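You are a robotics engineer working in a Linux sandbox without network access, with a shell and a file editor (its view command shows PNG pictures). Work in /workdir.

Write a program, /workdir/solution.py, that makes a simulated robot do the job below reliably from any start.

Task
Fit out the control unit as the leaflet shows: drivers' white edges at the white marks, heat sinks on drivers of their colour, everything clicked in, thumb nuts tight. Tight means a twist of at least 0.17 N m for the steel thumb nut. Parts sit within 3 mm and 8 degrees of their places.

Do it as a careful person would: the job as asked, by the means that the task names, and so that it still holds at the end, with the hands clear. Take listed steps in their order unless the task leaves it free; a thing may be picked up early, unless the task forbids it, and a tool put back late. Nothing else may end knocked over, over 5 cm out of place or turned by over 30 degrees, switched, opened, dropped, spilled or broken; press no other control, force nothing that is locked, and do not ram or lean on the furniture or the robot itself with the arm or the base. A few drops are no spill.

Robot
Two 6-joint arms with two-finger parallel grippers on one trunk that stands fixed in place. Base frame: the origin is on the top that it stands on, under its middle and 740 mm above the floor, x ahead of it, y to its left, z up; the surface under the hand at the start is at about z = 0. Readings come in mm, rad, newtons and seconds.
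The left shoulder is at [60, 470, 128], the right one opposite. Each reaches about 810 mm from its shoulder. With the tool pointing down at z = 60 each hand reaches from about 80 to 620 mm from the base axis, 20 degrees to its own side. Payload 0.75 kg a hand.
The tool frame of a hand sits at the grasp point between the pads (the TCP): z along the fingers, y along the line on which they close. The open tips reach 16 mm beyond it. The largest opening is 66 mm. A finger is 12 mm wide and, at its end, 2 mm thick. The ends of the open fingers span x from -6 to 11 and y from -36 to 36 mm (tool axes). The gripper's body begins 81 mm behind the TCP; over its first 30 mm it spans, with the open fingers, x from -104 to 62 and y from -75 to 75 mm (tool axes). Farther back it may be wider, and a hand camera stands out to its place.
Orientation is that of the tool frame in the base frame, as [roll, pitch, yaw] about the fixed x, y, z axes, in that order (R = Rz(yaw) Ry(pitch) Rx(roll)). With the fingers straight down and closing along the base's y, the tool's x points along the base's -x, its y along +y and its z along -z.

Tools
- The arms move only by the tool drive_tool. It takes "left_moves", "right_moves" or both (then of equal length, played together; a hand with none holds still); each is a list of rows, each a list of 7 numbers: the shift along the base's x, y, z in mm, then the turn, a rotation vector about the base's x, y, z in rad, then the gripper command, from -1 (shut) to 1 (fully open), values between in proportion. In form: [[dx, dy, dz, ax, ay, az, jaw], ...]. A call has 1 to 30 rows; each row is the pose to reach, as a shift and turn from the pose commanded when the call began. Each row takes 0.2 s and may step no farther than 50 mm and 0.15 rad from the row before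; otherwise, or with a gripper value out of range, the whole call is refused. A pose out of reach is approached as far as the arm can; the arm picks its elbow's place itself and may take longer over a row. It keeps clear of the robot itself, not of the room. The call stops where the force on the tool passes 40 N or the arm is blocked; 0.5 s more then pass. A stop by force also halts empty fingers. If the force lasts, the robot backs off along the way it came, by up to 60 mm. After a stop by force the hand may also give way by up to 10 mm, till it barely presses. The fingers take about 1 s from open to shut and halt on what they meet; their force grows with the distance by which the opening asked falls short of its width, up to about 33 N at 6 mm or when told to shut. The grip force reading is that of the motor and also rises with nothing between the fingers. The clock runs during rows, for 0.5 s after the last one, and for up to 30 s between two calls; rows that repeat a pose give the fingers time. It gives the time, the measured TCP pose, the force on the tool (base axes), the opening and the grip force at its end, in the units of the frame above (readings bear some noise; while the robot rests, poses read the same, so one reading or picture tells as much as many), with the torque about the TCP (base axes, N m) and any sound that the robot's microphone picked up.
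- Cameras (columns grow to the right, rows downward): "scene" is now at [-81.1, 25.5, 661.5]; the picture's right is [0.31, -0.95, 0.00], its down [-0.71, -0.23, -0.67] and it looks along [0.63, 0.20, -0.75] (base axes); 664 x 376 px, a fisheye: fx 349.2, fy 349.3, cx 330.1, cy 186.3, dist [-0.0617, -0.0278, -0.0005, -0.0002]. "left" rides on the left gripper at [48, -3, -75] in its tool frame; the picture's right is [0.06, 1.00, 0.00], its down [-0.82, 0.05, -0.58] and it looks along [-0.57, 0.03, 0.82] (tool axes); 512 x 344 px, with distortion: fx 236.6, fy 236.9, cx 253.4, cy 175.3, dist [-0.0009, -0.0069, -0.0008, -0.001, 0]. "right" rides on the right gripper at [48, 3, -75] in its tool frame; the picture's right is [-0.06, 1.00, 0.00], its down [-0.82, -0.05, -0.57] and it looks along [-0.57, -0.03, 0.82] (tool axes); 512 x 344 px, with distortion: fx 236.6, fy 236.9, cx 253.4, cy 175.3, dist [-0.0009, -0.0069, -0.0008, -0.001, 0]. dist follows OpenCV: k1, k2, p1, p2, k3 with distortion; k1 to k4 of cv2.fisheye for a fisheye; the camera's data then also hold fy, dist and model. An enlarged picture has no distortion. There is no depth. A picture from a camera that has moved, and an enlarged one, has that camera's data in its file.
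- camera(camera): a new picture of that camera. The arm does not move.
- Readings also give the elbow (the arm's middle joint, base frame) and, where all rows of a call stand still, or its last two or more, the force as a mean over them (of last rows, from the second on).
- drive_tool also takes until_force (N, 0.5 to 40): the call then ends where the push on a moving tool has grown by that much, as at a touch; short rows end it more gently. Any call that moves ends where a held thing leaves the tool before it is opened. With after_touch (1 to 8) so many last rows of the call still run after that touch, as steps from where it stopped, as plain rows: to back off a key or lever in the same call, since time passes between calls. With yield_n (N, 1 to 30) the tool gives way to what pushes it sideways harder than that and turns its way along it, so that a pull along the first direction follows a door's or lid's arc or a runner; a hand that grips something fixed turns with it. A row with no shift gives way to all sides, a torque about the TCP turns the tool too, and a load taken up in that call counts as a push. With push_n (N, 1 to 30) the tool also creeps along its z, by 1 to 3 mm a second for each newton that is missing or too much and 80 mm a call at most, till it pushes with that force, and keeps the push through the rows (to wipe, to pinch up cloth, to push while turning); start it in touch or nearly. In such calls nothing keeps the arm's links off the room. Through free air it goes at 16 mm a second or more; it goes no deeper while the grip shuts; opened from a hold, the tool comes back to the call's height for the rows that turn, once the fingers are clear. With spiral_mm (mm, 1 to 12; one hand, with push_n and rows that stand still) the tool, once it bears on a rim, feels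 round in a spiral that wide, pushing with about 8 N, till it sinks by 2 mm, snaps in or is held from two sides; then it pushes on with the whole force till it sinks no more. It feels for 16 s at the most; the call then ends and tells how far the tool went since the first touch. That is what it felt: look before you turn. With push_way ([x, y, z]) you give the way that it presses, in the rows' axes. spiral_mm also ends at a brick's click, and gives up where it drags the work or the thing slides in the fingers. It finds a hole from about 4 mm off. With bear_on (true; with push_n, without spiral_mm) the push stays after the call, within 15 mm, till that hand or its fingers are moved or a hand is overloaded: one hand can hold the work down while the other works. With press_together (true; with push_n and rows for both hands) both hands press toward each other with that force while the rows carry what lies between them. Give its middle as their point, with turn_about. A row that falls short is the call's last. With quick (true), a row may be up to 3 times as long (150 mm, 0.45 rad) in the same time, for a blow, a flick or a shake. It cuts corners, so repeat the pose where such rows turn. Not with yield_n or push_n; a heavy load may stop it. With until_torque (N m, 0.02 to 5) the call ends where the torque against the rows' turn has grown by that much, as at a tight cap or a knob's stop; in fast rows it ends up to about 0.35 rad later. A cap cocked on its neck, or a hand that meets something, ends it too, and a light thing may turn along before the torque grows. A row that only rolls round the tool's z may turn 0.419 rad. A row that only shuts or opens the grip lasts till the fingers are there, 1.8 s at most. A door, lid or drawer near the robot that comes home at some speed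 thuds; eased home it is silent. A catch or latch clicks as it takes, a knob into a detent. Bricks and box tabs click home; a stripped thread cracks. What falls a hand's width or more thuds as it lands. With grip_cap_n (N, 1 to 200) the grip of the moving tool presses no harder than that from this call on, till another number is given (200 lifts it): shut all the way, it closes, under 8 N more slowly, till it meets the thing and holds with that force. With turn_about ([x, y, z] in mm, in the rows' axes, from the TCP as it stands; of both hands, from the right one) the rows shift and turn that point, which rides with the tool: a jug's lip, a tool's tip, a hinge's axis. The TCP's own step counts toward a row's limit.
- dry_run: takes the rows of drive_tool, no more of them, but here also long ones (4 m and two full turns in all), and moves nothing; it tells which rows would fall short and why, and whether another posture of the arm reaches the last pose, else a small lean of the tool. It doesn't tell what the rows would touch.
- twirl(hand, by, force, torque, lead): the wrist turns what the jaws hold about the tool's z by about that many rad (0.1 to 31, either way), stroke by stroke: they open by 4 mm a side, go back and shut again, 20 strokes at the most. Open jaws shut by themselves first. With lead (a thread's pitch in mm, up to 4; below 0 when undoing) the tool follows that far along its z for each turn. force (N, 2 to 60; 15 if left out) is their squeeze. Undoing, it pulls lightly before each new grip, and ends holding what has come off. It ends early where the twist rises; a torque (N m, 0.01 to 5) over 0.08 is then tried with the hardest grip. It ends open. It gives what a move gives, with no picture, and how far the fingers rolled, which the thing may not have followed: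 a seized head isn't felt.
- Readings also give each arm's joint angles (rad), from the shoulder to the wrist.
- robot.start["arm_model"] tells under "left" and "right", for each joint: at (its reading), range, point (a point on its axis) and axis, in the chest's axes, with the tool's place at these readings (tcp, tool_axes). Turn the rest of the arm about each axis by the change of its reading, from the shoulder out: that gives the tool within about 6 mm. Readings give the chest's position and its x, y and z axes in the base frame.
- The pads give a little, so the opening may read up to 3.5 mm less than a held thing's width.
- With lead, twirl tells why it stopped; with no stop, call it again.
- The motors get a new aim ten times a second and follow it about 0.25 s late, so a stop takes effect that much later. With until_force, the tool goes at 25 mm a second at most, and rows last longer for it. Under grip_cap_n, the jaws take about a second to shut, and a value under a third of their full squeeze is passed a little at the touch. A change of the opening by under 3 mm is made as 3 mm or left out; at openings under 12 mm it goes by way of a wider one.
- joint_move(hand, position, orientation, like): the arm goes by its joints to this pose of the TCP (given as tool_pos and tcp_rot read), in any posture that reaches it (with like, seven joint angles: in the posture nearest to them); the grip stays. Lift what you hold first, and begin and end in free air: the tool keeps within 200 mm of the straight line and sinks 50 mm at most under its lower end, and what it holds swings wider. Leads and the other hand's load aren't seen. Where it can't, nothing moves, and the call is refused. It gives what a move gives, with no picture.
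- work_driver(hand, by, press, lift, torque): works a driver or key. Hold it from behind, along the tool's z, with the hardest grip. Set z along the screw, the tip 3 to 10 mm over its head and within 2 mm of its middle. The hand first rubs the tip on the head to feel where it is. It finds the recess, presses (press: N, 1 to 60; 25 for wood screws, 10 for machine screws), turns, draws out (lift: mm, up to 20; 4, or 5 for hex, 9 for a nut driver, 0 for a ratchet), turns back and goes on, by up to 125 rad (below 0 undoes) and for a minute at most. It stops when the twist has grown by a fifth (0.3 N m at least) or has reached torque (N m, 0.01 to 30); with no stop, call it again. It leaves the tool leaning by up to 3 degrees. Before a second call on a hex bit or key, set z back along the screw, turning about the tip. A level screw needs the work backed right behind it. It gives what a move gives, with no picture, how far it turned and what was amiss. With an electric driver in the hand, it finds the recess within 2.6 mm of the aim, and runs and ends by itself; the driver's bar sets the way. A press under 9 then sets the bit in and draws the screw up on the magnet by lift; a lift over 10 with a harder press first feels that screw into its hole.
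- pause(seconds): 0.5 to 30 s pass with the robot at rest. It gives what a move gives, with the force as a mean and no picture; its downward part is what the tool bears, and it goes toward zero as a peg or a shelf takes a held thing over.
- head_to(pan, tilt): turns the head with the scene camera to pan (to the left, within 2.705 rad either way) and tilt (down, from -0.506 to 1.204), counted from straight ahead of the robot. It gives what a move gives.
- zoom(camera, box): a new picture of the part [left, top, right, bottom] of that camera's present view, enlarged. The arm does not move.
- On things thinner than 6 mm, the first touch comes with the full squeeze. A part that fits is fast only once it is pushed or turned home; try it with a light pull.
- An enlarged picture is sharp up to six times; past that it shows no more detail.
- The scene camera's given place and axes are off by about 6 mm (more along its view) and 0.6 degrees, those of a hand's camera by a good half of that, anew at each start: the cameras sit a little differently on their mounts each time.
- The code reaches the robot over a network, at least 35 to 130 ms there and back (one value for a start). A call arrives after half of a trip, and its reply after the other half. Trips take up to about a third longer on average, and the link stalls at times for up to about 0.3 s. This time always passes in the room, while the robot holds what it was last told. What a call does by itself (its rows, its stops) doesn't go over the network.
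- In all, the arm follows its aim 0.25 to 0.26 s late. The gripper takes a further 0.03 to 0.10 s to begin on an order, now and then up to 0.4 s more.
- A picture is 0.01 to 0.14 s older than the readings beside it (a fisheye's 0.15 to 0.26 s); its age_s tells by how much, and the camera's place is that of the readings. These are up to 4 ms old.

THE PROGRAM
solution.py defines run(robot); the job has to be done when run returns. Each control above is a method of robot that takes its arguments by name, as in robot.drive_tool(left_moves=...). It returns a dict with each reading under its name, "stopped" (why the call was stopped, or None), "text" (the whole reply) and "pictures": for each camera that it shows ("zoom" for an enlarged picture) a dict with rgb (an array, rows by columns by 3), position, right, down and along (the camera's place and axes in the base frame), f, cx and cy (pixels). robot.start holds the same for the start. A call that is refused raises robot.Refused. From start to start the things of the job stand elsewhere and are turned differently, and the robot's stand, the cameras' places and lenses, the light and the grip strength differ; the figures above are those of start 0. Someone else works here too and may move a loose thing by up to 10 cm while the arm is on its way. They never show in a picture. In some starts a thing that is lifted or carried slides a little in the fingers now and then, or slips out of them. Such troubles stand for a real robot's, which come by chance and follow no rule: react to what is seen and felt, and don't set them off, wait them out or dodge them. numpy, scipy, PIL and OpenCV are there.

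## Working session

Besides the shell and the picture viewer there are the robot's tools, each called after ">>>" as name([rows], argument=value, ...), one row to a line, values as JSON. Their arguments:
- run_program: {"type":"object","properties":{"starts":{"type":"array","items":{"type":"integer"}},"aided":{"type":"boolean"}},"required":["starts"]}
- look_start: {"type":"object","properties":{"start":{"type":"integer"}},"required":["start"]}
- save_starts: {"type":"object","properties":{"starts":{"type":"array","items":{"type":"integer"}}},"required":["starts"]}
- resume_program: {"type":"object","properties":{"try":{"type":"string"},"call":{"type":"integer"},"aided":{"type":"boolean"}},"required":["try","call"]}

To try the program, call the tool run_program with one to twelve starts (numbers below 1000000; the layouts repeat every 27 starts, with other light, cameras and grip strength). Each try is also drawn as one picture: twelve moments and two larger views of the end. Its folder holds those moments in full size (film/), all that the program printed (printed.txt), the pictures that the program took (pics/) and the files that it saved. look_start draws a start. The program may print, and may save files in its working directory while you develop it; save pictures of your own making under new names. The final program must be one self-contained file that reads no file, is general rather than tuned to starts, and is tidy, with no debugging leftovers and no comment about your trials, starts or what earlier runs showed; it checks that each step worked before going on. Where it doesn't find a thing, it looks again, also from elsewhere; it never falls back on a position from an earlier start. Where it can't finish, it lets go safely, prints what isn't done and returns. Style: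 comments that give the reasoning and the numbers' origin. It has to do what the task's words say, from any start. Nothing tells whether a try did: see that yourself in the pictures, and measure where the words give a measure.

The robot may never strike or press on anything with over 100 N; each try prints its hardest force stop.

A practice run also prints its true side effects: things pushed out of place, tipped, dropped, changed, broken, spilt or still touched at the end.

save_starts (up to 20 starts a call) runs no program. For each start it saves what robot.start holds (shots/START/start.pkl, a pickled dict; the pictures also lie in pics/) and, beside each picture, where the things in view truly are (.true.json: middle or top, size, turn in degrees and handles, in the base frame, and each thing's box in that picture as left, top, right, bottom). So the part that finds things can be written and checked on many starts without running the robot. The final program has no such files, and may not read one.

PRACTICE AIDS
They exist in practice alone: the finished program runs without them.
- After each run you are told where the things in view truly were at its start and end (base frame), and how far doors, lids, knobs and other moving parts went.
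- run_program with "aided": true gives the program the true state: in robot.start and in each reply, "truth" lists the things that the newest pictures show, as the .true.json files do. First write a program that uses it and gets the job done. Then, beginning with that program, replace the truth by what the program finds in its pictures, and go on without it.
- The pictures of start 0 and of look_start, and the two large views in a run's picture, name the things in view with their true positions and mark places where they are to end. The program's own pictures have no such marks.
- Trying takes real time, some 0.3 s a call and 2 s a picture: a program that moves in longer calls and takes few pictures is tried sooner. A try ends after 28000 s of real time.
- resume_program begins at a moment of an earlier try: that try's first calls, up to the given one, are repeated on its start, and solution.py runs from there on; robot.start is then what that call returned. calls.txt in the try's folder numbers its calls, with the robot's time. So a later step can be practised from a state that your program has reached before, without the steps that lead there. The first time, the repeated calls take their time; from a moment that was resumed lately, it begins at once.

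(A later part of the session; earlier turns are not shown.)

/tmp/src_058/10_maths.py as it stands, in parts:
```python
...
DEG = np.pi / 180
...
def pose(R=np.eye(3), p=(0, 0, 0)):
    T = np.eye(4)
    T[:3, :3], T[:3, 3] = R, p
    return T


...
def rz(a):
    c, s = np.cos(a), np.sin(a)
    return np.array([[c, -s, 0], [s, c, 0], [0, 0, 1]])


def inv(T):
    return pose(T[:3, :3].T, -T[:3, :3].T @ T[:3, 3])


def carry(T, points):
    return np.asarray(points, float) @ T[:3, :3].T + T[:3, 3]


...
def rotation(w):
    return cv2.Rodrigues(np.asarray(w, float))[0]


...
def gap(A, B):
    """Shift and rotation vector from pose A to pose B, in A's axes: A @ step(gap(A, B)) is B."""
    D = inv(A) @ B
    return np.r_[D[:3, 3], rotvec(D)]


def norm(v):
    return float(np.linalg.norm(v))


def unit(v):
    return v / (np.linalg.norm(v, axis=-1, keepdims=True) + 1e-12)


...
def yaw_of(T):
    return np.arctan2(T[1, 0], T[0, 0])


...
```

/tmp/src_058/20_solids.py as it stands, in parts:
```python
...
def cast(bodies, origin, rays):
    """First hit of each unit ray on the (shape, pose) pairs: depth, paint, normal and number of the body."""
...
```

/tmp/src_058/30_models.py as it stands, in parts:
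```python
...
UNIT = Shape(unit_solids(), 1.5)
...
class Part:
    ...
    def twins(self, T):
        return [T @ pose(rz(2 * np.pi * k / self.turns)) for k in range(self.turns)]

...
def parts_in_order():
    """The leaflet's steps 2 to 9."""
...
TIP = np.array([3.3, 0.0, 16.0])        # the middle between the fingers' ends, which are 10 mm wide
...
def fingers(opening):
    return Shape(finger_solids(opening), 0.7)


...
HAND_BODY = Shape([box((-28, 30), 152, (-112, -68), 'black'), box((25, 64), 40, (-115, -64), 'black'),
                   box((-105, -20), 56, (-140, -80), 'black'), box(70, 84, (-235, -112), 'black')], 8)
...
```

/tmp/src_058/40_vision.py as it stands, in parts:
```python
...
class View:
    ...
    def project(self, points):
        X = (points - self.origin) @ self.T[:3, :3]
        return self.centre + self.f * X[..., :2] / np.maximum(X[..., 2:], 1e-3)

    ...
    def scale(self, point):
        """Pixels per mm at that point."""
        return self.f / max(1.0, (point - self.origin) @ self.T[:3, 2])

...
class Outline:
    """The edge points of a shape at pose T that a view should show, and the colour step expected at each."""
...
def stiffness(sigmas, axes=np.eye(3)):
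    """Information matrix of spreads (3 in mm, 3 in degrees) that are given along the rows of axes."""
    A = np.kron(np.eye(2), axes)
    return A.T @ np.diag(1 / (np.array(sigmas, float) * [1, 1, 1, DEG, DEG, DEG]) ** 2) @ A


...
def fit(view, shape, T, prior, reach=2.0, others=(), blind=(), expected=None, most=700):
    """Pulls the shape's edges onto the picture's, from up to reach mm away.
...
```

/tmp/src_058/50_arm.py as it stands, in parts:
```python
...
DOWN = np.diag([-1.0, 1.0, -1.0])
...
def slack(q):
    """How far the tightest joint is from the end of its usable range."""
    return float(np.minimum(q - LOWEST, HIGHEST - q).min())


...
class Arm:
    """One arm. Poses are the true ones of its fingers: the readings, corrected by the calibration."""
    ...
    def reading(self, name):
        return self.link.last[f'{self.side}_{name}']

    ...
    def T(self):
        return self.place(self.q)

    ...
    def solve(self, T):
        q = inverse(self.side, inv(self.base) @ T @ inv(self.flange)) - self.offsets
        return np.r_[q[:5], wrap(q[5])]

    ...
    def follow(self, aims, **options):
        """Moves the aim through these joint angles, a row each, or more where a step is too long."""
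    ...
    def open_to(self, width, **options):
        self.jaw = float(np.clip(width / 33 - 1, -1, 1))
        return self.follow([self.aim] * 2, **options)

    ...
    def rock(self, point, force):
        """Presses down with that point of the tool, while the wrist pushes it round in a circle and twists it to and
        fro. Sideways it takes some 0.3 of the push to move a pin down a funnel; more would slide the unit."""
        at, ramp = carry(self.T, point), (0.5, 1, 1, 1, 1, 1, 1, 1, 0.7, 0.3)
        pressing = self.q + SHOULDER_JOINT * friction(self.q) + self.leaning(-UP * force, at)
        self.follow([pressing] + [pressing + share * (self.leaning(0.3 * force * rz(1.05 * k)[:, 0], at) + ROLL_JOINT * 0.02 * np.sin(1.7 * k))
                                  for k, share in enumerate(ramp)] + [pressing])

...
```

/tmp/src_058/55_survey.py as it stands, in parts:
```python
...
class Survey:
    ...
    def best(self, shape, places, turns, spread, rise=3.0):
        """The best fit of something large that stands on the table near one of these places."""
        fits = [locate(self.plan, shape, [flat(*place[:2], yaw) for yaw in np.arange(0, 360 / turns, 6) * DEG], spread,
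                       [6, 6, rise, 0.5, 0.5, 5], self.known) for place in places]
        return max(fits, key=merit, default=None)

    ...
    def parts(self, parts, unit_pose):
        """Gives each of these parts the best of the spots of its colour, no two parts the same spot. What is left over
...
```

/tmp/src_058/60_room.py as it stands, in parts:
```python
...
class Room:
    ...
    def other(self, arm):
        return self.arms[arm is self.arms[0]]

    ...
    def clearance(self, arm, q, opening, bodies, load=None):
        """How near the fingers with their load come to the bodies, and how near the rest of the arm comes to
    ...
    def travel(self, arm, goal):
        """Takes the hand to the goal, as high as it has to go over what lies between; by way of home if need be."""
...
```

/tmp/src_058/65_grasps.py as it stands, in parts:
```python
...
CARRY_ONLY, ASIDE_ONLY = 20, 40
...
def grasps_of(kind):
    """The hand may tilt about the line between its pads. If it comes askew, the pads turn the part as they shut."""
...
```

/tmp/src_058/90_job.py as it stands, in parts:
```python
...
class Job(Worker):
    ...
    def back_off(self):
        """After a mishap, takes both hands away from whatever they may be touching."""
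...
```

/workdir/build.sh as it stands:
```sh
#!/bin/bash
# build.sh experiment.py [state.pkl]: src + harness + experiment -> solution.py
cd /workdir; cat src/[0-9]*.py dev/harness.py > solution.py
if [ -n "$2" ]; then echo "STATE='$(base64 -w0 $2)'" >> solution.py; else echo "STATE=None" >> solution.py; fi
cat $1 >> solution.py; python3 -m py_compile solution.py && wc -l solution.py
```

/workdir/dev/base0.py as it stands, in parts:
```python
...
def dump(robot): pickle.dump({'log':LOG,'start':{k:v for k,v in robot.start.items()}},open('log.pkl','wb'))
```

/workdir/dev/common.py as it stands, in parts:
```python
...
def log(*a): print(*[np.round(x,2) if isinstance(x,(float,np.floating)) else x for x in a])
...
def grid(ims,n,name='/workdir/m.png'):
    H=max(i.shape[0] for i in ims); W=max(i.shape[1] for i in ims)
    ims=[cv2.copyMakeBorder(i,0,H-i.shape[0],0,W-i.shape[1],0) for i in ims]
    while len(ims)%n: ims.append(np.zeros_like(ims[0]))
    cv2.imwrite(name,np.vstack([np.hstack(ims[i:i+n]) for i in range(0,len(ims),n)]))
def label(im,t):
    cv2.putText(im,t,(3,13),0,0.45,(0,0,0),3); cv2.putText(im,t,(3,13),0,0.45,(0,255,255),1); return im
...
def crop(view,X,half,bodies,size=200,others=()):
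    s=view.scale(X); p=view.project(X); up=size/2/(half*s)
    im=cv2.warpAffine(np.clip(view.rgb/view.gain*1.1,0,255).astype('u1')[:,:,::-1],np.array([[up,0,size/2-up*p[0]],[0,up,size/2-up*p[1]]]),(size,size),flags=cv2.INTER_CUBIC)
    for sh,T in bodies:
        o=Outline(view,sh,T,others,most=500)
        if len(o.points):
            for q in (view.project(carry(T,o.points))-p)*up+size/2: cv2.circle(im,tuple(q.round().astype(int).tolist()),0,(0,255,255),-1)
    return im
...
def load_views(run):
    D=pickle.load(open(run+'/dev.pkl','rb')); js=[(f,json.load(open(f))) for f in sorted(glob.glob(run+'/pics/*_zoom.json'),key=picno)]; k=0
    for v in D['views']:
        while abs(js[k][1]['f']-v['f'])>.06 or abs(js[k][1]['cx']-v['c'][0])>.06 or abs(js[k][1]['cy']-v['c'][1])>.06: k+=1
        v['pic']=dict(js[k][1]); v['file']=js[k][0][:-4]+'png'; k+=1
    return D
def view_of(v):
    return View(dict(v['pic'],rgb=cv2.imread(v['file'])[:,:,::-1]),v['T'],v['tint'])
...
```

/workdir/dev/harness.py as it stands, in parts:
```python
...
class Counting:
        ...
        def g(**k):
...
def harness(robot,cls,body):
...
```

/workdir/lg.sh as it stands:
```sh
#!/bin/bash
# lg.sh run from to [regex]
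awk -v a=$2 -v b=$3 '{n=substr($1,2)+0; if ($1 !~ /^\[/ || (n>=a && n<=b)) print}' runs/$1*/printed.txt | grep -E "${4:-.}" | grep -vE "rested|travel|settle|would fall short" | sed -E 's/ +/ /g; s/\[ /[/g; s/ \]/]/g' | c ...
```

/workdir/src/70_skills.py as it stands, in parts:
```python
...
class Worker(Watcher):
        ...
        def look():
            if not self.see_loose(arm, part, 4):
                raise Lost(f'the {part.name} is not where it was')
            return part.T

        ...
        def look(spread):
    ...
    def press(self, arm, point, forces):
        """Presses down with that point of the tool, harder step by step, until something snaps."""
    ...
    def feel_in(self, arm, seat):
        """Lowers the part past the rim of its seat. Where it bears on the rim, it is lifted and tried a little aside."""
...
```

```bash
cd /workdir && rm -f m.png && cat > dev/t32.py <<'EOF'
# crops round the fingertips with the held part drawn: run:call[:half[:raw]]
exec(open('/workdir/dev/common.py').read())
ims=[]; C={}
for a in sys.argv[1:]:
    run,call,*h=a.split(':'); D=C[run]=C.get(run) or load_views('/workdir/runs/'+run)
    v=[v for v in D['views'] if v['call']==int(call)][-1]
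    bodies=[] if v['held'] is None else [(parts_in_order()[v['held']].shape,v['tool']@v['grip'])]
    ims.append(label(crop(view_of(v),carry(v['tool'],TIP+[0,0,8]),float(h[0]) if h else 22,bodies if len(h)<2 else [],400),a[4:22]))
grid(ims,3)
EOF
python3 dev/t32.py 058_start12:1261:30:r 058_start12:1339:40:r 058_start12:1344:30:r 058_start12:1394:40:r 058_start12:1441:40:r 058_start12:1480:30:r;  W=120 ./lg.sh 058_start12 1481 1514 '^\[' | grep -vE "trim|before|  unit|giver|given|rack|miss"
```

```text
[1481] height [-0.05 0.25 6.71 0.61 0.38 -0.08] [-2.5, 4.2, 3.3]
[1482] height [-0.05 0.26 6.51 0.61 0.38 -0.08] [-2.3, 2.5, 5.3]
[1483] height [-0.53 -0.19 4.61 0.6 0.08 -0.24] [-2.4, 4.4, 8.3]
[1485] height [-0.59 -0.42 4.21 0.83 -0.25 -0.25] [0.9, -0.4, 8.7]
[1486] height [-0.49 -0.73 3.61 0.79 -0.29 -0.13] [-0.8, 3.0, 10.2]
[1487] height [-0.91 -1.24 3.11 0.82 -0.46 -0.32] [-2.2, 4.5, 10.6]
[1488] height [-0.7 -2.27 1.61 0.78 -0.8 -0.3] [4.8, -1.4, 15.1]
[1489] press 8 [0.1, 1.2, 11.7] [317.66 167.87 66.76]
[1490] press 13 [3.4, -3.8, 20.2] [317.65 167.97 66.66]
[1491] press 18 [5.7, -4.9, 25.7] [317.68 167.9 66.15]
[1492] press 22 [5.5, -4.4, 31.5] [317.46 167.97 65.95]
[1493] press 26 [4.6, -5.0, 33.0] [317.15 167.82 65.65]
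[1493] sounds []
[1497] unit 0.69 616 [0.23 0.54 -0.05 0.06 -0.09 0.12] z -0.04
[1497] seated white relay 0.68 545 [-0.08 -0.53 2.25 4.94 -1.41 0.07]
[1505] press 8 [-2.9, -0.9, 7.8] [310.67 154.5 76.29]
[1506] press 14 [0.8, -2.6, 18.2] [309.09 153.36 75.5]
[1507] press 20 [0.5, -0.2, 22.6] [309.19 153.46 75.4]
[1508] HEARD snap
[1508] press 26 [4.9, -7.7, 34.7] [309.07 153.59 75.4]
[1513] unit 0.72 831 [0.05 -0.15 -0.04 -0.03 0.06 -0.15] z -0.08
[1513] seated white relay 0.58 643 [0.06 -0.03 1.76 0.07 5.12 -0.27]
[1514] TRUE relay [8.7 -37.42 61.14] yaw 179 tilt 5
[1514] CHECKPOINT white relay
[1514] PLAN green block 2 left 1 20.96 25.61 left 20.96 21.57
```

View /workdir/m.png

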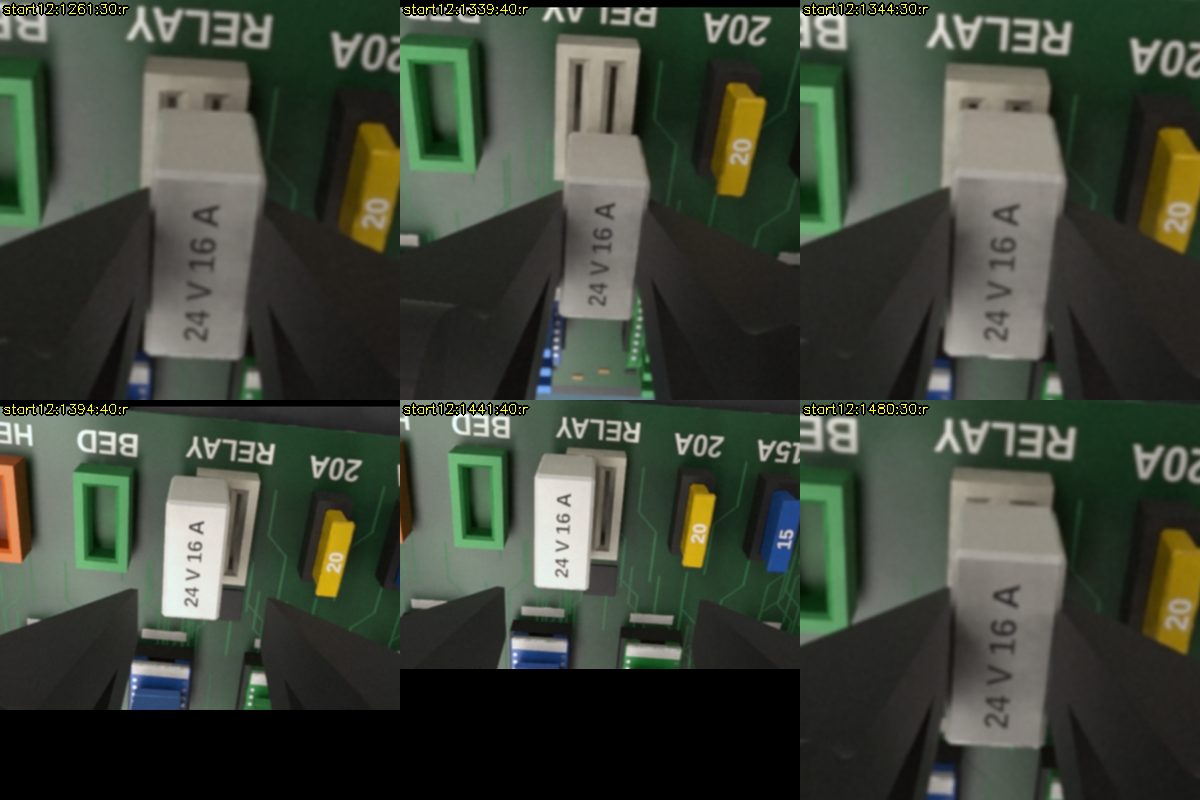

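```bash
cd /workdir && rm -f m.png && cat > dev/t34.py <<'EOF'
# held part and unit drawn, with the poses as they were after this look: run:call[:half]
exec(open('/workdir/dev/common.py').read())
ims=[]; C={}
for a in sys.argv[1:]:
    run,call,*h=a.split(':'); D=C[run]=C.get(run) or load_views('/workdir/runs/'+run)
    i=max(i for i,v in enumerate(D['views']) if v['call']==int(call)); v,w=D['views'][i],D['views'][i+1]
    part=parts_in_order()[v['held']]; view=view_of(v); hand=[(fingers(round(v['opening']*2)/2),v['tool'])]
    P=v['tool']@v['grip']; U=fit(view,UNIT,v['unit'],stiffness([3,3,.7,.2,.2,1]),2.5,hand+[(part.shape,P)],hand+[(part.shape,P)],None,1000).T
    print(call,gap(U@part.seat,P)/[1,1,1,DEG,DEG,DEG], 'tool x in unit',(inv(U)@v['tool'])[:3,0],(inv(U)@v['tool'])[:3,2])
    im=crop(view,carry(v['tool'],TIP+[0,0,8]),float(h[0]) if h else 22,[(part.shape,P)],600)
    X=carry(v['tool'],TIP+[0,0,8]); s=view.scale(X); p=view.project(X); up=300/((float(h[0]) if h else 22)*s)
    o=Outline(view,UNIT,U,[(part.shape,P)]+hand,most=4000)
    for q in (view.project(carry(U,o.points))-p)*up+300: cv2.circle(im,tuple(q.round().astype(int).tolist()),1,(0,0,255),-1)
    ims.append(label(im,a[4:22]))
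grid(ims,3)
EOF
python3 dev/t34.py 058_start12:1261:26 058_start12:1344:26 058_start12:1480:26;  W=120 ./lg.sh 058_start12 1255 1481 '^\[' | grep -E "miss" | uniq
```

```text
1261 [-1.277  1.565  9.257  0.953  0.677  0.032] tool x in unit [ 0.001 -1.    -0.029] [-0.013  0.029 -0.999]
1344 [-0.416  0.27   9.415  0.304  0.452  0.107] tool x in unit [ 0.002 -1.    -0.019] [-0.033  0.019 -0.999]
1480 [-0.777  0.433  9.216  0.841  0.671 -0.084] tool x in unit [ 0.    -0.999  0.043] [ 0.004 -0.043 -0.999]
[1255] miss [0.9 0.3 0. 0.48 -0.28 0.23] 4.14
[1261] miss [-0.66 1.09 -0. 0.57 0.2 0.03] 3.44
[1335] miss [2.85 0.1 0. -2.34 -4.25 0.23] 34.67
[1339] miss [-0.49 11.85 0. -0.04 -1.55 -0.43] 4.94
[1344] miss [0.26 -0.21 -0. -0.12 -0.01 0.11] 3.57
[1470] miss [6.51 -1.6 0.01 -3.36 -3.83 -0.23] 38.21
[1476] miss [0.2 -1.38 0. -0.77 -0.34 -0.16] 4.47
[1478] miss [-0.93 0.74 -0. 0.54 0.45 -0.01] 3.45
[1480] miss [-0.12 -0.02 -0. 0.46 0.19 -0.08] 3.4
```

View /workdir/m.png

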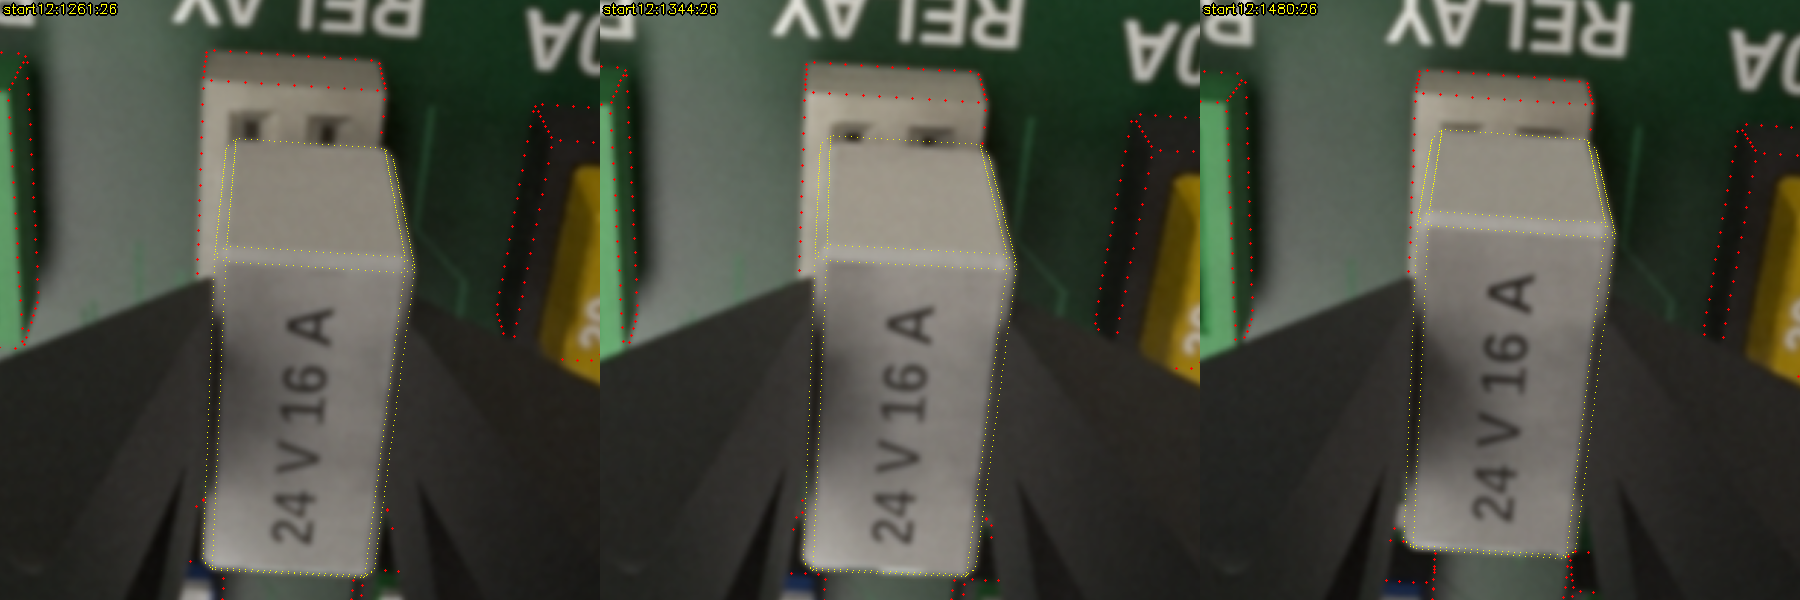

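```bash
cd /workdir && cat > dev/mkstate.py <<'EOF'
# mkstate.py run call -> /tmp/st.pkl : the state at a look, from the checkpoint before it and the recorded moves and views
exec(open('/workdir/dev/common.py').read())
run,call='/workdir/runs/'+sys.argv[1],int(sys.argv[2])
n=max(k for k in (int(f.split('_')[-1][:-4]) for f in glob.glob(run+'/state_*.pkl')) if k<=call)
d=pickle.load(open(f'{run}/state_{n}.pkl','rb')); D=pickle.load(open(run+'/dev.pkl','rb')); d['call']=call
v=[v for v in D['views'] if v['call']<=call][-1]; d['unit']=v['unit']
for a in d['arms']:
    m=[m for m in D['moves'] if m[0]<=call and m[1]==a['side']][-1]; a['aim'],a['lead']=m[2],m[4]; a['bias']=np.zeros(6); a['rests']=1
    if v['side']==a['side'] and v['held'] is not None:
        a['held'],a['grip'],a['taken'],a['jaw']=v['held'],v['grip'],v['grip'],-1.0; d['parts'][v['held']]['T']=None
        a['grasp']=tuple(min((g for g in grasps_of(parts_in_order()[v['held']].kind) if g.cost<CARRY_ONLY),key=lambda g:norm(gap(g.T,inv(v['grip']))*[1,1,1,30,30,30])))
    elif v['side']==a['side']: a['jaw']=v['opening']/33-1
pickle.dump(d,open('/tmp/st.pkl','wb')); print(n,[(a['side'],a['held']) for a in d['arms']])
EOF
python3 dev/mkstate.py 058_start12 1261
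cat > dev/x_slide.py <<'EOF'
LIMIT[0]=400
_f2=Arm.follow; U0=[None]
import sys
def follow2(self,aims,**o):
    r=_f2(self,aims,**o)
    t=[t for t in self.link.robot._r.camera(camera=self.side).get('truth',[]) if t['name']=='control unit']
    if t:
        c=np.r_[t[0]['centre'][:2],t[0]['yaw']]; U0[0]=c if U0[0] is None else U0[0]
        log('   UNIT',sys._getframe(1).f_code.co_name,c-U0[0],'force',self.reading('force'), gap(ROOM[0].unit@ROOM[0].parts[11].seat,self.T@self.grip)[:3] if self.held else '')
    return r
Arm.follow=follow2
def body(room):
    arm=[a for a in room.arms if a.held][0]; part=arm.held
    seat=min(part.twins(part.seat),key=lambda s:norm(gap(room.unit@s,arm.T@arm.grip)[3:]))
    log('yaw',yaw_of(room.unit)/DEG, arm.q)
    try: room.feel_in(arm,seat)
    except Trouble as t: log(t); room.back_off()
def run(robot): harness(robot,Job,body)
EOF
./build.sh dev/x_slide.py /tmp/st.pkl
```

```text
1193 [('left', 11), ('right', None)]
2451 solution.py
```

>>> resume_program(try="058_start12", call=1261, aided=true)

```text
start 12: the program ran to its end; ended at 2102 s after 138 calls; force stops 2, the hardest at 45 N; side effects: cu relay is still touched; picture: runs/059_start12/film.png
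truly, at the start (base frame, mm): control unit middle [297.0, 146.0, 47.0], turned 176.0 degrees; fan bridge middle [435.0, 469.0, 7.0], turned 100.0 degrees; red motor driver middle [246.0, 379.0, 7.0], turned 91.0 degrees; green motor driver middle [195.0, 485.0, 7.0], turned -146.0 degrees; blue motor driver middle [90.0, 200.0, 7.0], turned -63.0 degrees; purple motor driver middle [260.0, 447.0, 10.0], turned -41.0 degrees; red heat sink middle [385.0, 268.0, 7.0], turned -112.0 degrees; green heat sink middle [341.0, 258.0, 7.0], turned -112.0 degrees; purple heat sink middle [368.0, 371.0, 7.0], turned -117.0 degrees; red blade fuse middle [477.0, -78.0, 3.0], turned -147.0 degrees; blue blade fuse middle [318.0, -344.0, 3.0], turned -76.0 degrees; yellow blade fuse middle [471.0, 31.0, 3.0], turned 13.0 degrees; relay middle [187.0, 34.0, 7.0], turned -76.0 degrees; green terminal block middle [452.0, 115.0, 6.0], turned 171.0 degrees; orange terminal block middle [289.0, -114.0, 8.0], turned 158.0 degrees; steel thumb nut middle [400.0, -51.0, 7.0], turned -88.0 degrees
truly, at the end (base frame, mm): control unit middle [305.0, 141.0, 47.0], turned 168.0 degrees; fan bridge middle [435.0, 469.0, 7.0], turned 100.0 degrees; red motor driver middle [354.0, 108.0, 52.0], turned 168.0 degrees; green motor driver middle [318.0, 116.0, 52.0], turned 167.0 degrees; blue motor driver middle [283.0, 123.0, 52.0], turned 167.0 degrees; purple motor driver middle [248.0, 131.0, 52.0], turned 169.0 degrees; green heat sink middle [318.0, 114.0, 65.0], turned -12.0 degrees; blue heat sink middle [283.0, 122.0, 65.0], turned 169.0 degrees; purple heat sink middle [248.0, 129.0, 65.0], turned 168.0 degrees; red blade fuse middle [380.0, 155.0, 56.0], turned -12.0 degrees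; blue blade fuse middle [358.0, 160.0, 55.0], turned -11.0 degrees; yellow blade fuse middle [335.0, 165.0, 55.0], turned -12.0 degrees; relay middle [308.0, 158.0, 94.0], turned -12.0 degrees; green terminal block middle [452.0, 115.0, 6.0], turned 171.0 degrees; orange terminal block middle [289.0, -114.0, 8.0], turned 158.0 degrees; steel thumb nut middle [400.0, -51.0, 7.0], turned -88.0 degrees
.4] [-1.66 -1.21  6.65]
[1310]     trim [-12.28  -4.15   6.87]
[1311]    UNIT trim [ 2. -1. -1.] force [4.0, -2.4, -7.8] [-1.83  0.03  7.17]
[1311]     trim [-8.06 -0.58 12.78]
[1312]    UNIT trim [ 1. -1. -1.] force [1.6, 3.0, -7.7] [-1.83  0.88  7.68]
[1312]     trim [-4.76  1.28 12.63]
[1313]    UNIT trim [ 1. -2. -1.] force [4.8, -0.5, -7.0] [-1.77  1.59  8.19]
[1313]     trim [-1.88  2.55 12.2 ]
[1314]    UNIT trim [ 1. -3. -1.] force [5.6, -2.7, -8.3] [-1.26  2.36  8.7 ]
[1315]    UNIT dip [ 1. -2. -1.] force [-6.2, 9.5, 5.3] [-1.34  1.85  5.  ]
[1315]   height [-1.34  1.85  5.    2.19 -1.45  0.78] [-6.2, 9.5, 5.3]
[1316]    UNIT dip [ 1. -2. -1.] force [-5.1, 8.7, 10.2] [-1.39  1.88  5.  ]
[1316]   height [-1.39  1.88  5.    2.26 -1.36  0.72] [-5.1, 8.7, 10.2]
[1317]    UNIT rock [ 1. -2. -1.] force [-0.8, -0.9, 15.5] [-1.72  1.68  4.51]
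[1317]   height [-1.72  1.68  4.51  2.25 -1.62  0.78] [-0.8, -0.9, 15.5]
[1318]    UNIT dip [ 1. -2. -1.] force [5.2, -7.1, -9.6] [-1.62  1.82  4.62]
[1319]    UNIT dip [ 1. -2. -1.] force [4.7, -4.6, -6.1] [-1.61  1.86  4.63]
[1320]    UNIT dip [ 1. -3. -1.] force [3.3, -2.5, -9.6] [-1.53  1.98  4.93]
[1321]    UNIT dip [ 1. -3. -1.] force [2.3, -3.4, -9.1] [-1.57  2.15  5.24]
[1321]     trim [ 6.97 17.57 13.04]
[1322]    UNIT trim [ 0. -1.  0.] force [-0.5, -0.9, -11.9] [0.47 0.61 5.84]
[1322]     trim [ 6.62  5.94 15.9 ]
[1323]    UNIT trim [-1.  0.  1.] force [-0.3, -0.6, -10.6] [ 1.04 -0.45  6.43]
[1323]     trim [ 4.09  0.67 -0.03]
[1324]    UNIT trim [0. 0. 1.] force [0.3, -1.5, -10.2] [ 0.52 -0.73  6.82]
[1324]     trim [ 1.59  1.47 -4.26]
[1325]    UNIT dip [0. 1. 0.] force [-4.6, 6.6, 6.8] [ 0.22 -1.38  5.02]
[1325]   height [ 0.22 -1.38  5.02  2.24 -2.61 -0.14] [-4.6, 6.6, 6.8]
[1326]    UNIT dip [0. 1. 0.] force [-7.6, 7.7, 8.3] [ 0.27 -1.35  5.02]
[1326]   height [ 0.27 -1.35  5.02  2.29 -2.71 -0.15] [-7.6, 7.7, 8.3]
[1327]    UNIT rock [0. 1. 0.] force [-4.7, 3.4, 9.7] [ 0.26 -1.47  4.72]
[1327]   height [ 0.26 -1.47  4.72  2.06 -2.68 -0.3 ] [-4.7, 3.4, 9.7]
[1327] the white relay does not go in
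[1328]    UNIT relax [0. 1. 0.] force [6.6, -1.1, 4.2] 
[1328]       rested [ 0.03  1.02 -3.46 -0.01  0.53 -2.05] 2 [0. 0. 0. 0. 0. 0.]
[1329]    UNIT relax [0. 1. 0.] force [-4.9, 4.5, -7.4] [ 0.24 -1.37  4.72]
[1330]    UNIT glide [ 1. 12.  0.] force [-0.2, 0.4, -4.8] [-1.37  1.   35.15]
[1330]       rested [ 0.17 -0.5   2.12  4.27  9.09  1.8 ] 2 [0. 0. 0. 0. 0. 0.]
[1330] END real 177.72 cpu 2.83 sim 2101.5
```

```bash
cd /workdir && W=120 ./lg.sh 059_start12 1261 1312 '^\[' | grep -E "UNIT|yaw" | head -70
```

```text
[1261] yaw 167.86 [-0.9 0.21 1.78 0. 1.13 0.9]
[1262] UNIT dip [0. 0. 0.] force [-5.4, 5.1, 5.8] [-0.79 1.33 5.83]
[1263] UNIT dip [0. 0. 0.] force [-5.1, 6.5, 6.3] [-0.84 1.27 5.83]
[1264] UNIT rock [0. 0. 0.] force [-1.7, 2.3, 11.0] [-0.19 0.27 5.23]
[1265] UNIT dip [0. 0. 0.] force [2.6, -2.2, -12.0] [0.01 0.48 5.33]
[1266] UNIT dip [0. 0. 0.] force [0.5, -1.0, -11.4] [-0.15 0.59 5.73]
[1267] UNIT dip [0. -1. 0.] force [1.1, -2.4, -10.9] [-0.07 0.76 6.13]
[1268] UNIT dip [0. -1. 0.] force [2.1, -6.3, -10.4] [-0.13 1.05 6.53]
[1269] UNIT trim [-1. 1. 0.] force [5.1, -8.0, -8.6] [1.12 0.07 6.03]
[1270] UNIT dip [0. 1. 0.] force [-5.0, 6.3, 3.6] [1.19 -0.57 5.33]
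[1271] UNIT dip [0. 1. 0.] force [-3.7, 5.1, 7.8] [1.24 -0.61 5.33]
[1272] UNIT rock [0. 1. 0.] force [0.9, 0.2, 8.9] [1.27 -0.78 5.12]
[1273] UNIT dip [-1. 1. 0.] force [6.0, -8.4, -9.2] [1.62 -0.75 5.12]
[1274] UNIT dip [-1. 1. 1.] force [5.2, -5.8, -10.7] [1.69 -0.8 5.32]
[1275] UNIT dip [-1. 1. 1.] force [3.3, -4.8, -10.2] [1.77 -0.68 5.62]
[1276] UNIT dip [-1. 1. 1.] force [3.3, -5.0, -9.4] [1.67 -0.78 5.92]
[1277] UNIT trim [0. 1. 0.] force [1.8, -2.3, -7.5] [0.77 -0.77 6.12]
[1278] UNIT trim [2. 0. -1.] force [-2.6, 3.0, -11.0] [-1.83 -0.09 6.72]
[1279] UNIT dip [2. 0. -1.] force [-3.5, 6.5, 5.3] [-2.03 -0.73 5.31]
[1280] UNIT dip [2. 0. -1.] force [-5.5, 7.3, 7.5] [-2.03 -0.73 5.31]
[1281] UNIT rock [2. 0. -1.] force [-2.3, 2.0, 10.6] [-2.14 -1. 4.81]
[1282] UNIT dip [2. 0. -1.] force [2.9, -4.7, -7.7] [-2.06 -0.88 4.91]
[1283] UNIT dip [2. 0. -1.] force [3.7, -5.5, -9.0] [-2.1 -0.77 5.11]
[1284] UNIT dip [2. 0. -1.] force [3.7, -5.4, -9.4] [-2.08 -0.62 5.31]
[1285] UNIT dip [2. 0. -1.] force [4.3, -6.9, -8.2] [-2.08 -0.62 5.51]
[1286] UNIT trim [1. 1. 0.] force [4.8, -4.1, -9.6] [-0.75 -1.66 6.02]
[1287] UNIT trim [0. 0. 0.] force [6.5, -3.6, -8.1] [-0.16 0.08 6.34]
[1288] UNIT trim [0. -1. 0.] force [0.9, 2.3, -10.3] [0.69 0.79 6.85]
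[1289] UNIT trim [0. -2. 0.] force [-0.4, 2.3, -9.1] [0.18 2.12 7.36]
[1290] UNIT trim [-1. -2. 1.] force [6.0, -3.0, -5.7] [0.86 2.1 7.66]
[1291] UNIT dip [-1. -1. 1.] force [-1.4, 4.6, 8.9] [0.72 1.51 5.16]
[1292] UNIT dip [-1. -1. 1.] force [-4.2, 7.1, 7.7] [0.63 1.57 5.16]
[1293] UNIT rock [-1. -1. 1.] force [-2.3, 1.8, 9.5] [0.64 1.46 4.76]
[1294] UNIT dip [-1. -1. 1.] force [3.5, -2.9, -10.0] [0.77 1.6 4.87]
[1295] UNIT dip [-1. -2. 1.] force [0.3, -0.9, -9.9] [0.72 1.79 5.27]
[1296] UNIT dip [-1. -2. 1.] force [-0.5, 0.1, -10.0] [0.72 2.08 5.67]
[1297] UNIT dip [-1. -2. 1.] force [0.3, -1.1, -9.2] [0.73 2.22 5.98]
[1298] UNIT trim [0. 0. 0.] force [0.5, -1.9, -9.5] [0.59 0.49 6.45]
[1299] UNIT trim [1. 0. 0.] force [0.3, -2.4, -10.7] [-0.49 -0.65 6.73]
[1300] UNIT trim [1. 1. -1.] force [-1.0, 1.1, -9.6] [-1.4 -1.28 7.23]
[1301] UNIT trim [1. 1. -1.] force [1.4, -2.4, -8.1] [-1.56 -1.17 7.63]
[1302] UNIT trim [1. 1. -1.] force [1.5, -1.9, -9.4] [-1.48 -1.19 7.92]
[1303] UNIT dip [2. 2. -1.] force [-0.2, 2.9, 5.2] [-1.76 -2.73 5.02]
[1304] UNIT dip [2. 2. -1.] force [-5.4, 7.8, 7.2] [-1.86 -2.75 5.02]
[1305] UNIT rock [2. 2. -1.] force [0.6, 0.8, 9.8] [-1.77 -2.73 4.82]
[1306] UNIT dip [2. 2. -1.] force [3.2, -2.2, -9.8] [-1.59 -2.51 4.92]
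[1307] UNIT dip [2. 2. -1.] force [2.7, -2.9, -9.5] [-1.63 -2.26 5.32]
[1308] UNIT dip [2. 2. -1.] force [1.1, -3.0, -10.2] [-1.47 -2.04 5.63]
[1309] UNIT dip [2. 2. -1.] force [1.6, -3.5, -9.6] [-1.41 -1.83 6.03]
[1310] UNIT trim [2. 1. -1.] force [0.0, 1.9, -7.4] [-1.66 -1.21 6.65]
[1311] UNIT trim [2. -1. -1.] force [4.0, -2.4, -7.8] [-1.83 0.03 7.17]
[1312] UNIT trim [1. -1. -1.] force [1.6, 3.0, -7.7] [-1.83 0.88 7.68]
```

```bash
cd /workdir && python3 dev/mkstate.py 058_start12 1264
cat > dev/x_jam.py <<'EOF'
LIMIT[0]=400
def side_view(room,arm,name):
    o=room.other(arm); X=carry(room.unit@room.parts[11].seat,(0,0,3))
    v=o.look(X,22); cv2.imwrite(name+'.png',np.clip(v.rgb/v.gain*1.1,0,255).astype('u1')[:,:,::-1])
    for t in room.link.robot.camera(camera=arm.side).get('truth',[]):
        if t['name'] in('control unit','relay'): log('TRUE',name,t['name'],t['centre'],t['yaw'],t['tilt'])
def body(room):
    arm=[a for a in room.arms if a.held][0]; part=arm.held; o=room.other(arm)
    seat=min(part.twins(part.seat),key=lambda s:norm(gap(room.unit@s,arm.T@arm.grip)[3:]))
    X=carry(room.unit@seat,(0,0,3)); best=None; bodies=room.bodies()+[(HAND_BODY,arm.T)]+arm.bodies()
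    rng=np.random.default_rng(0)
    for _ in range(4000):
        az=rng.uniform(-np.pi,np.pi); el=rng.uniform(12,30)*DEG; d=rng.uniform(170,300)
        cam=X+d*np.array([np.cos(az)*np.cos(el),np.sin(az)*np.cos(el),np.sin(el)])
        R=rotation([*rng.uniform(-1,1,2),0])@DOWN@rz(rng.uniform(-np.pi,np.pi))
        T=pose(R,cam-R@o.eye[:3,3]); c=carry(inv(T@o.eye),X)
        if c[2]<0 or abs(c[0]/c[2])>.7 or not -.6<c[1]/c[2]<.05: continue
        q=o.solve(T)
        if slack(q)>.05 and min(room.clearance(o,q,66,bodies))>25 and cast(room.bodies(),cam,unit(X-cam)[None])[0][0]>d-20:
            s=el/DEG+d/20
            if best is None or s<best[0]: best=s,q,az,el,d
    log(best); o.open_to(66); room.travel(o,best[1]); o.follow([o.aim]*3)
    side_view(room,arm,'j0'); point=arm.grip[:3,3]
    for k,f in enumerate((8,10,10,12,12,14,14)):
        arm.rock(point,f); log('  height',gap(room.unit@seat,arm.T@arm.grip)/[1,1,1,DEG,DEG,DEG],arm.reading('force'))
    side_view(room,arm,'j1')
    room.press(arm,point,(13,18,22,26)); log('  height',gap(room.unit@seat,arm.T@arm.grip)/[1,1,1,DEG,DEG,DEG],arm.reading('force'))
    side_view(room,arm,'j2')
def run(robot): harness(robot,Job,body)
EOF
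./build.sh dev/x_jam.py /tmp/st.pkl
```

```text
1193 [('left', 11), ('right', None)]
2462 solution.py
```

>>> resume_program(try="058_start12", call=1264, aided=true)

```text
start 12: the program ran to its end; ended at 2008 s after 21 calls; force stops 0; side effects: cu relay is still touched; picture: runs/060_start12/film.png
truly, at the start (base frame, mm): control unit middle [297.0, 146.0, 47.0], turned 176.0 degrees; fan bridge middle [435.0, 469.0, 7.0], turned 100.0 degrees; red motor driver middle [246.0, 379.0, 7.0], turned 91.0 degrees; green motor driver middle [195.0, 485.0, 7.0], turned -146.0 degrees; blue motor driver middle [90.0, 200.0, 7.0], turned -63.0 degrees; purple motor driver middle [260.0, 447.0, 10.0], turned -41.0 degrees; red heat sink middle [385.0, 268.0, 7.0], turned -112.0 degrees; green heat sink middle [341.0, 258.0, 7.0], turned -112.0 degrees; purple heat sink middle [368.0, 371.0, 7.0], turned -117.0 degrees; red blade fuse middle [477.0, -78.0, 3.0], turned -147.0 degrees; blue blade fuse middle [318.0, -344.0, 3.0], turned -76.0 degrees; yellow blade fuse middle [471.0, 31.0, 3.0], turned 13.0 degrees; relay middle [187.0, 34.0, 7.0], turned -76.0 degrees; green terminal block middle [452.0, 115.0, 6.0], turned 171.0 degrees; orange terminal block middle [289.0, -114.0, 8.0], turned 158.0 degrees; steel thumb nut middle [400.0, -51.0, 7.0], turned -88.0 degrees
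truly, at the end (base frame, mm): control unit middle [306.0, 137.0, 47.0], turned 164.0 degrees; fan bridge middle [435.0, 469.0, 7.0], turned 100.0 degrees; red motor driver middle [352.0, 101.0, 52.0], turned 164.0 degrees; green motor driver middle [317.0, 111.0, 52.0], turned 164.0 degrees; blue motor driver middle [283.0, 120.0, 52.0], turned 164.0 degrees; purple motor driver middle [248.0, 130.0, 52.0], turned 165.0 degrees; red heat sink middle [352.0, 99.0, 65.0], turned -16.0 degrees; green heat sink middle [317.0, 109.0, 65.0], turned -15.0 degrees; blue heat sink middle [282.0, 119.0, 65.0], turned 166.0 degrees; purple heat sink middle [248.0, 129.0, 65.0], turned 164.0 degrees; red blade fuse middle [381.0, 146.0, 56.0], turned -16.0 degrees; blue blade fuse middle [359.0, 153.0, 55.0], turned -14.0 degrees; yellow blade fuse middle [337.0, 159.0, 55.0], turned -16.0 degrees; relay middle [311.0, 168.0, 62.0], turned -14.0 degrees; green terminal block middle [452.0, 115.0, 6.0], turned 171.0 degrees; orange terminal block middle [289.0, -114.0, 8.0], turned 158.0 degrees
[1264] (26.731131415265388, array([ 0.91,  0.26,  1.92,  1.23,  0.65, -1.55]), -1.7403322566480977, 0.23433940116333515, 266.08945509966384)
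[1265]   travel right 1 31 30
[1270] TRUE j0 control unit [304.0, 129.0, 47.0] 168.0 0
[1270] TRUE j0 relay [307.0, 159.0, 64.0] -12.0 1
[1271]   height [-0.02 -0.46  4.42  0.28 -0.11 -0.17] [-2.0, -0.1, 10.4]
[1272]   height [-0.29 -1.53  3.72  0.32 -0.14 -0.43] [-2.1, 1.6, 9.0]
[1273]   height [-0.36 -2.62  3.61  0.08 -0.6  -0.62] [1.6, -1.2, 12.1]
[1274]   height [ 2.59 -0.65  2.23 -0.05 -1.01 -0.73] [0.1, -4.2, 15.0]
[1275]   height [ 2.83 -0.9   2.03 -0.24 -1.01 -0.8 ] [-1.9, 1.1, 11.3]
[1276]   height [-1.99 -8.86  1.47 -1.41 -0.88 -1.02] [1.2, 3.9, 19.7]
[1277]   height [ -2.26 -12.58   0.56  -1.92  -1.14  -1.54] [0.0, 0.7, 14.3]
[1279] TRUE j1 control unit [306.0, 137.0, 47.0] 164.0 0
[1279] TRUE j1 relay [311.0, 168.0, 62.0] -14.0 8
[1280]     press 13 [1.1, -1.7, 17.8] [314.06 163.06  63.85]
[1281]     press 18 [2.2, -3.1, 22.2] [314.06 163.16  63.75]
[1282]     press 22 [0.7, -0.7, 25.3] [314.06 163.16  63.75]
[1283]     press 26 [0.9, -1.0, 27.3] [314.06 163.16  63.75]
[1283]   height [ -2.14 -12.66   0.46  -1.92  -1.14  -1.54] [0.9, -1.0, 27.3]
[1285] TRUE j2 control unit [306.0, 137.0, 47.0] 164.0 0
[1285] TRUE j2 relay [311.0, 168.0, 62.0] -14.0 8
[1285] END real 56.66 cpu 1.96 sim 2007.8
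```

```bash
cd /workdir && rm -f m.png && python3 -c "
exec(open('dev/common.py').read())
grid([cv2.imread(f'runs/060_start12/j{k}.png') for k in range(3)],3)"
```

```text
(no output)
```

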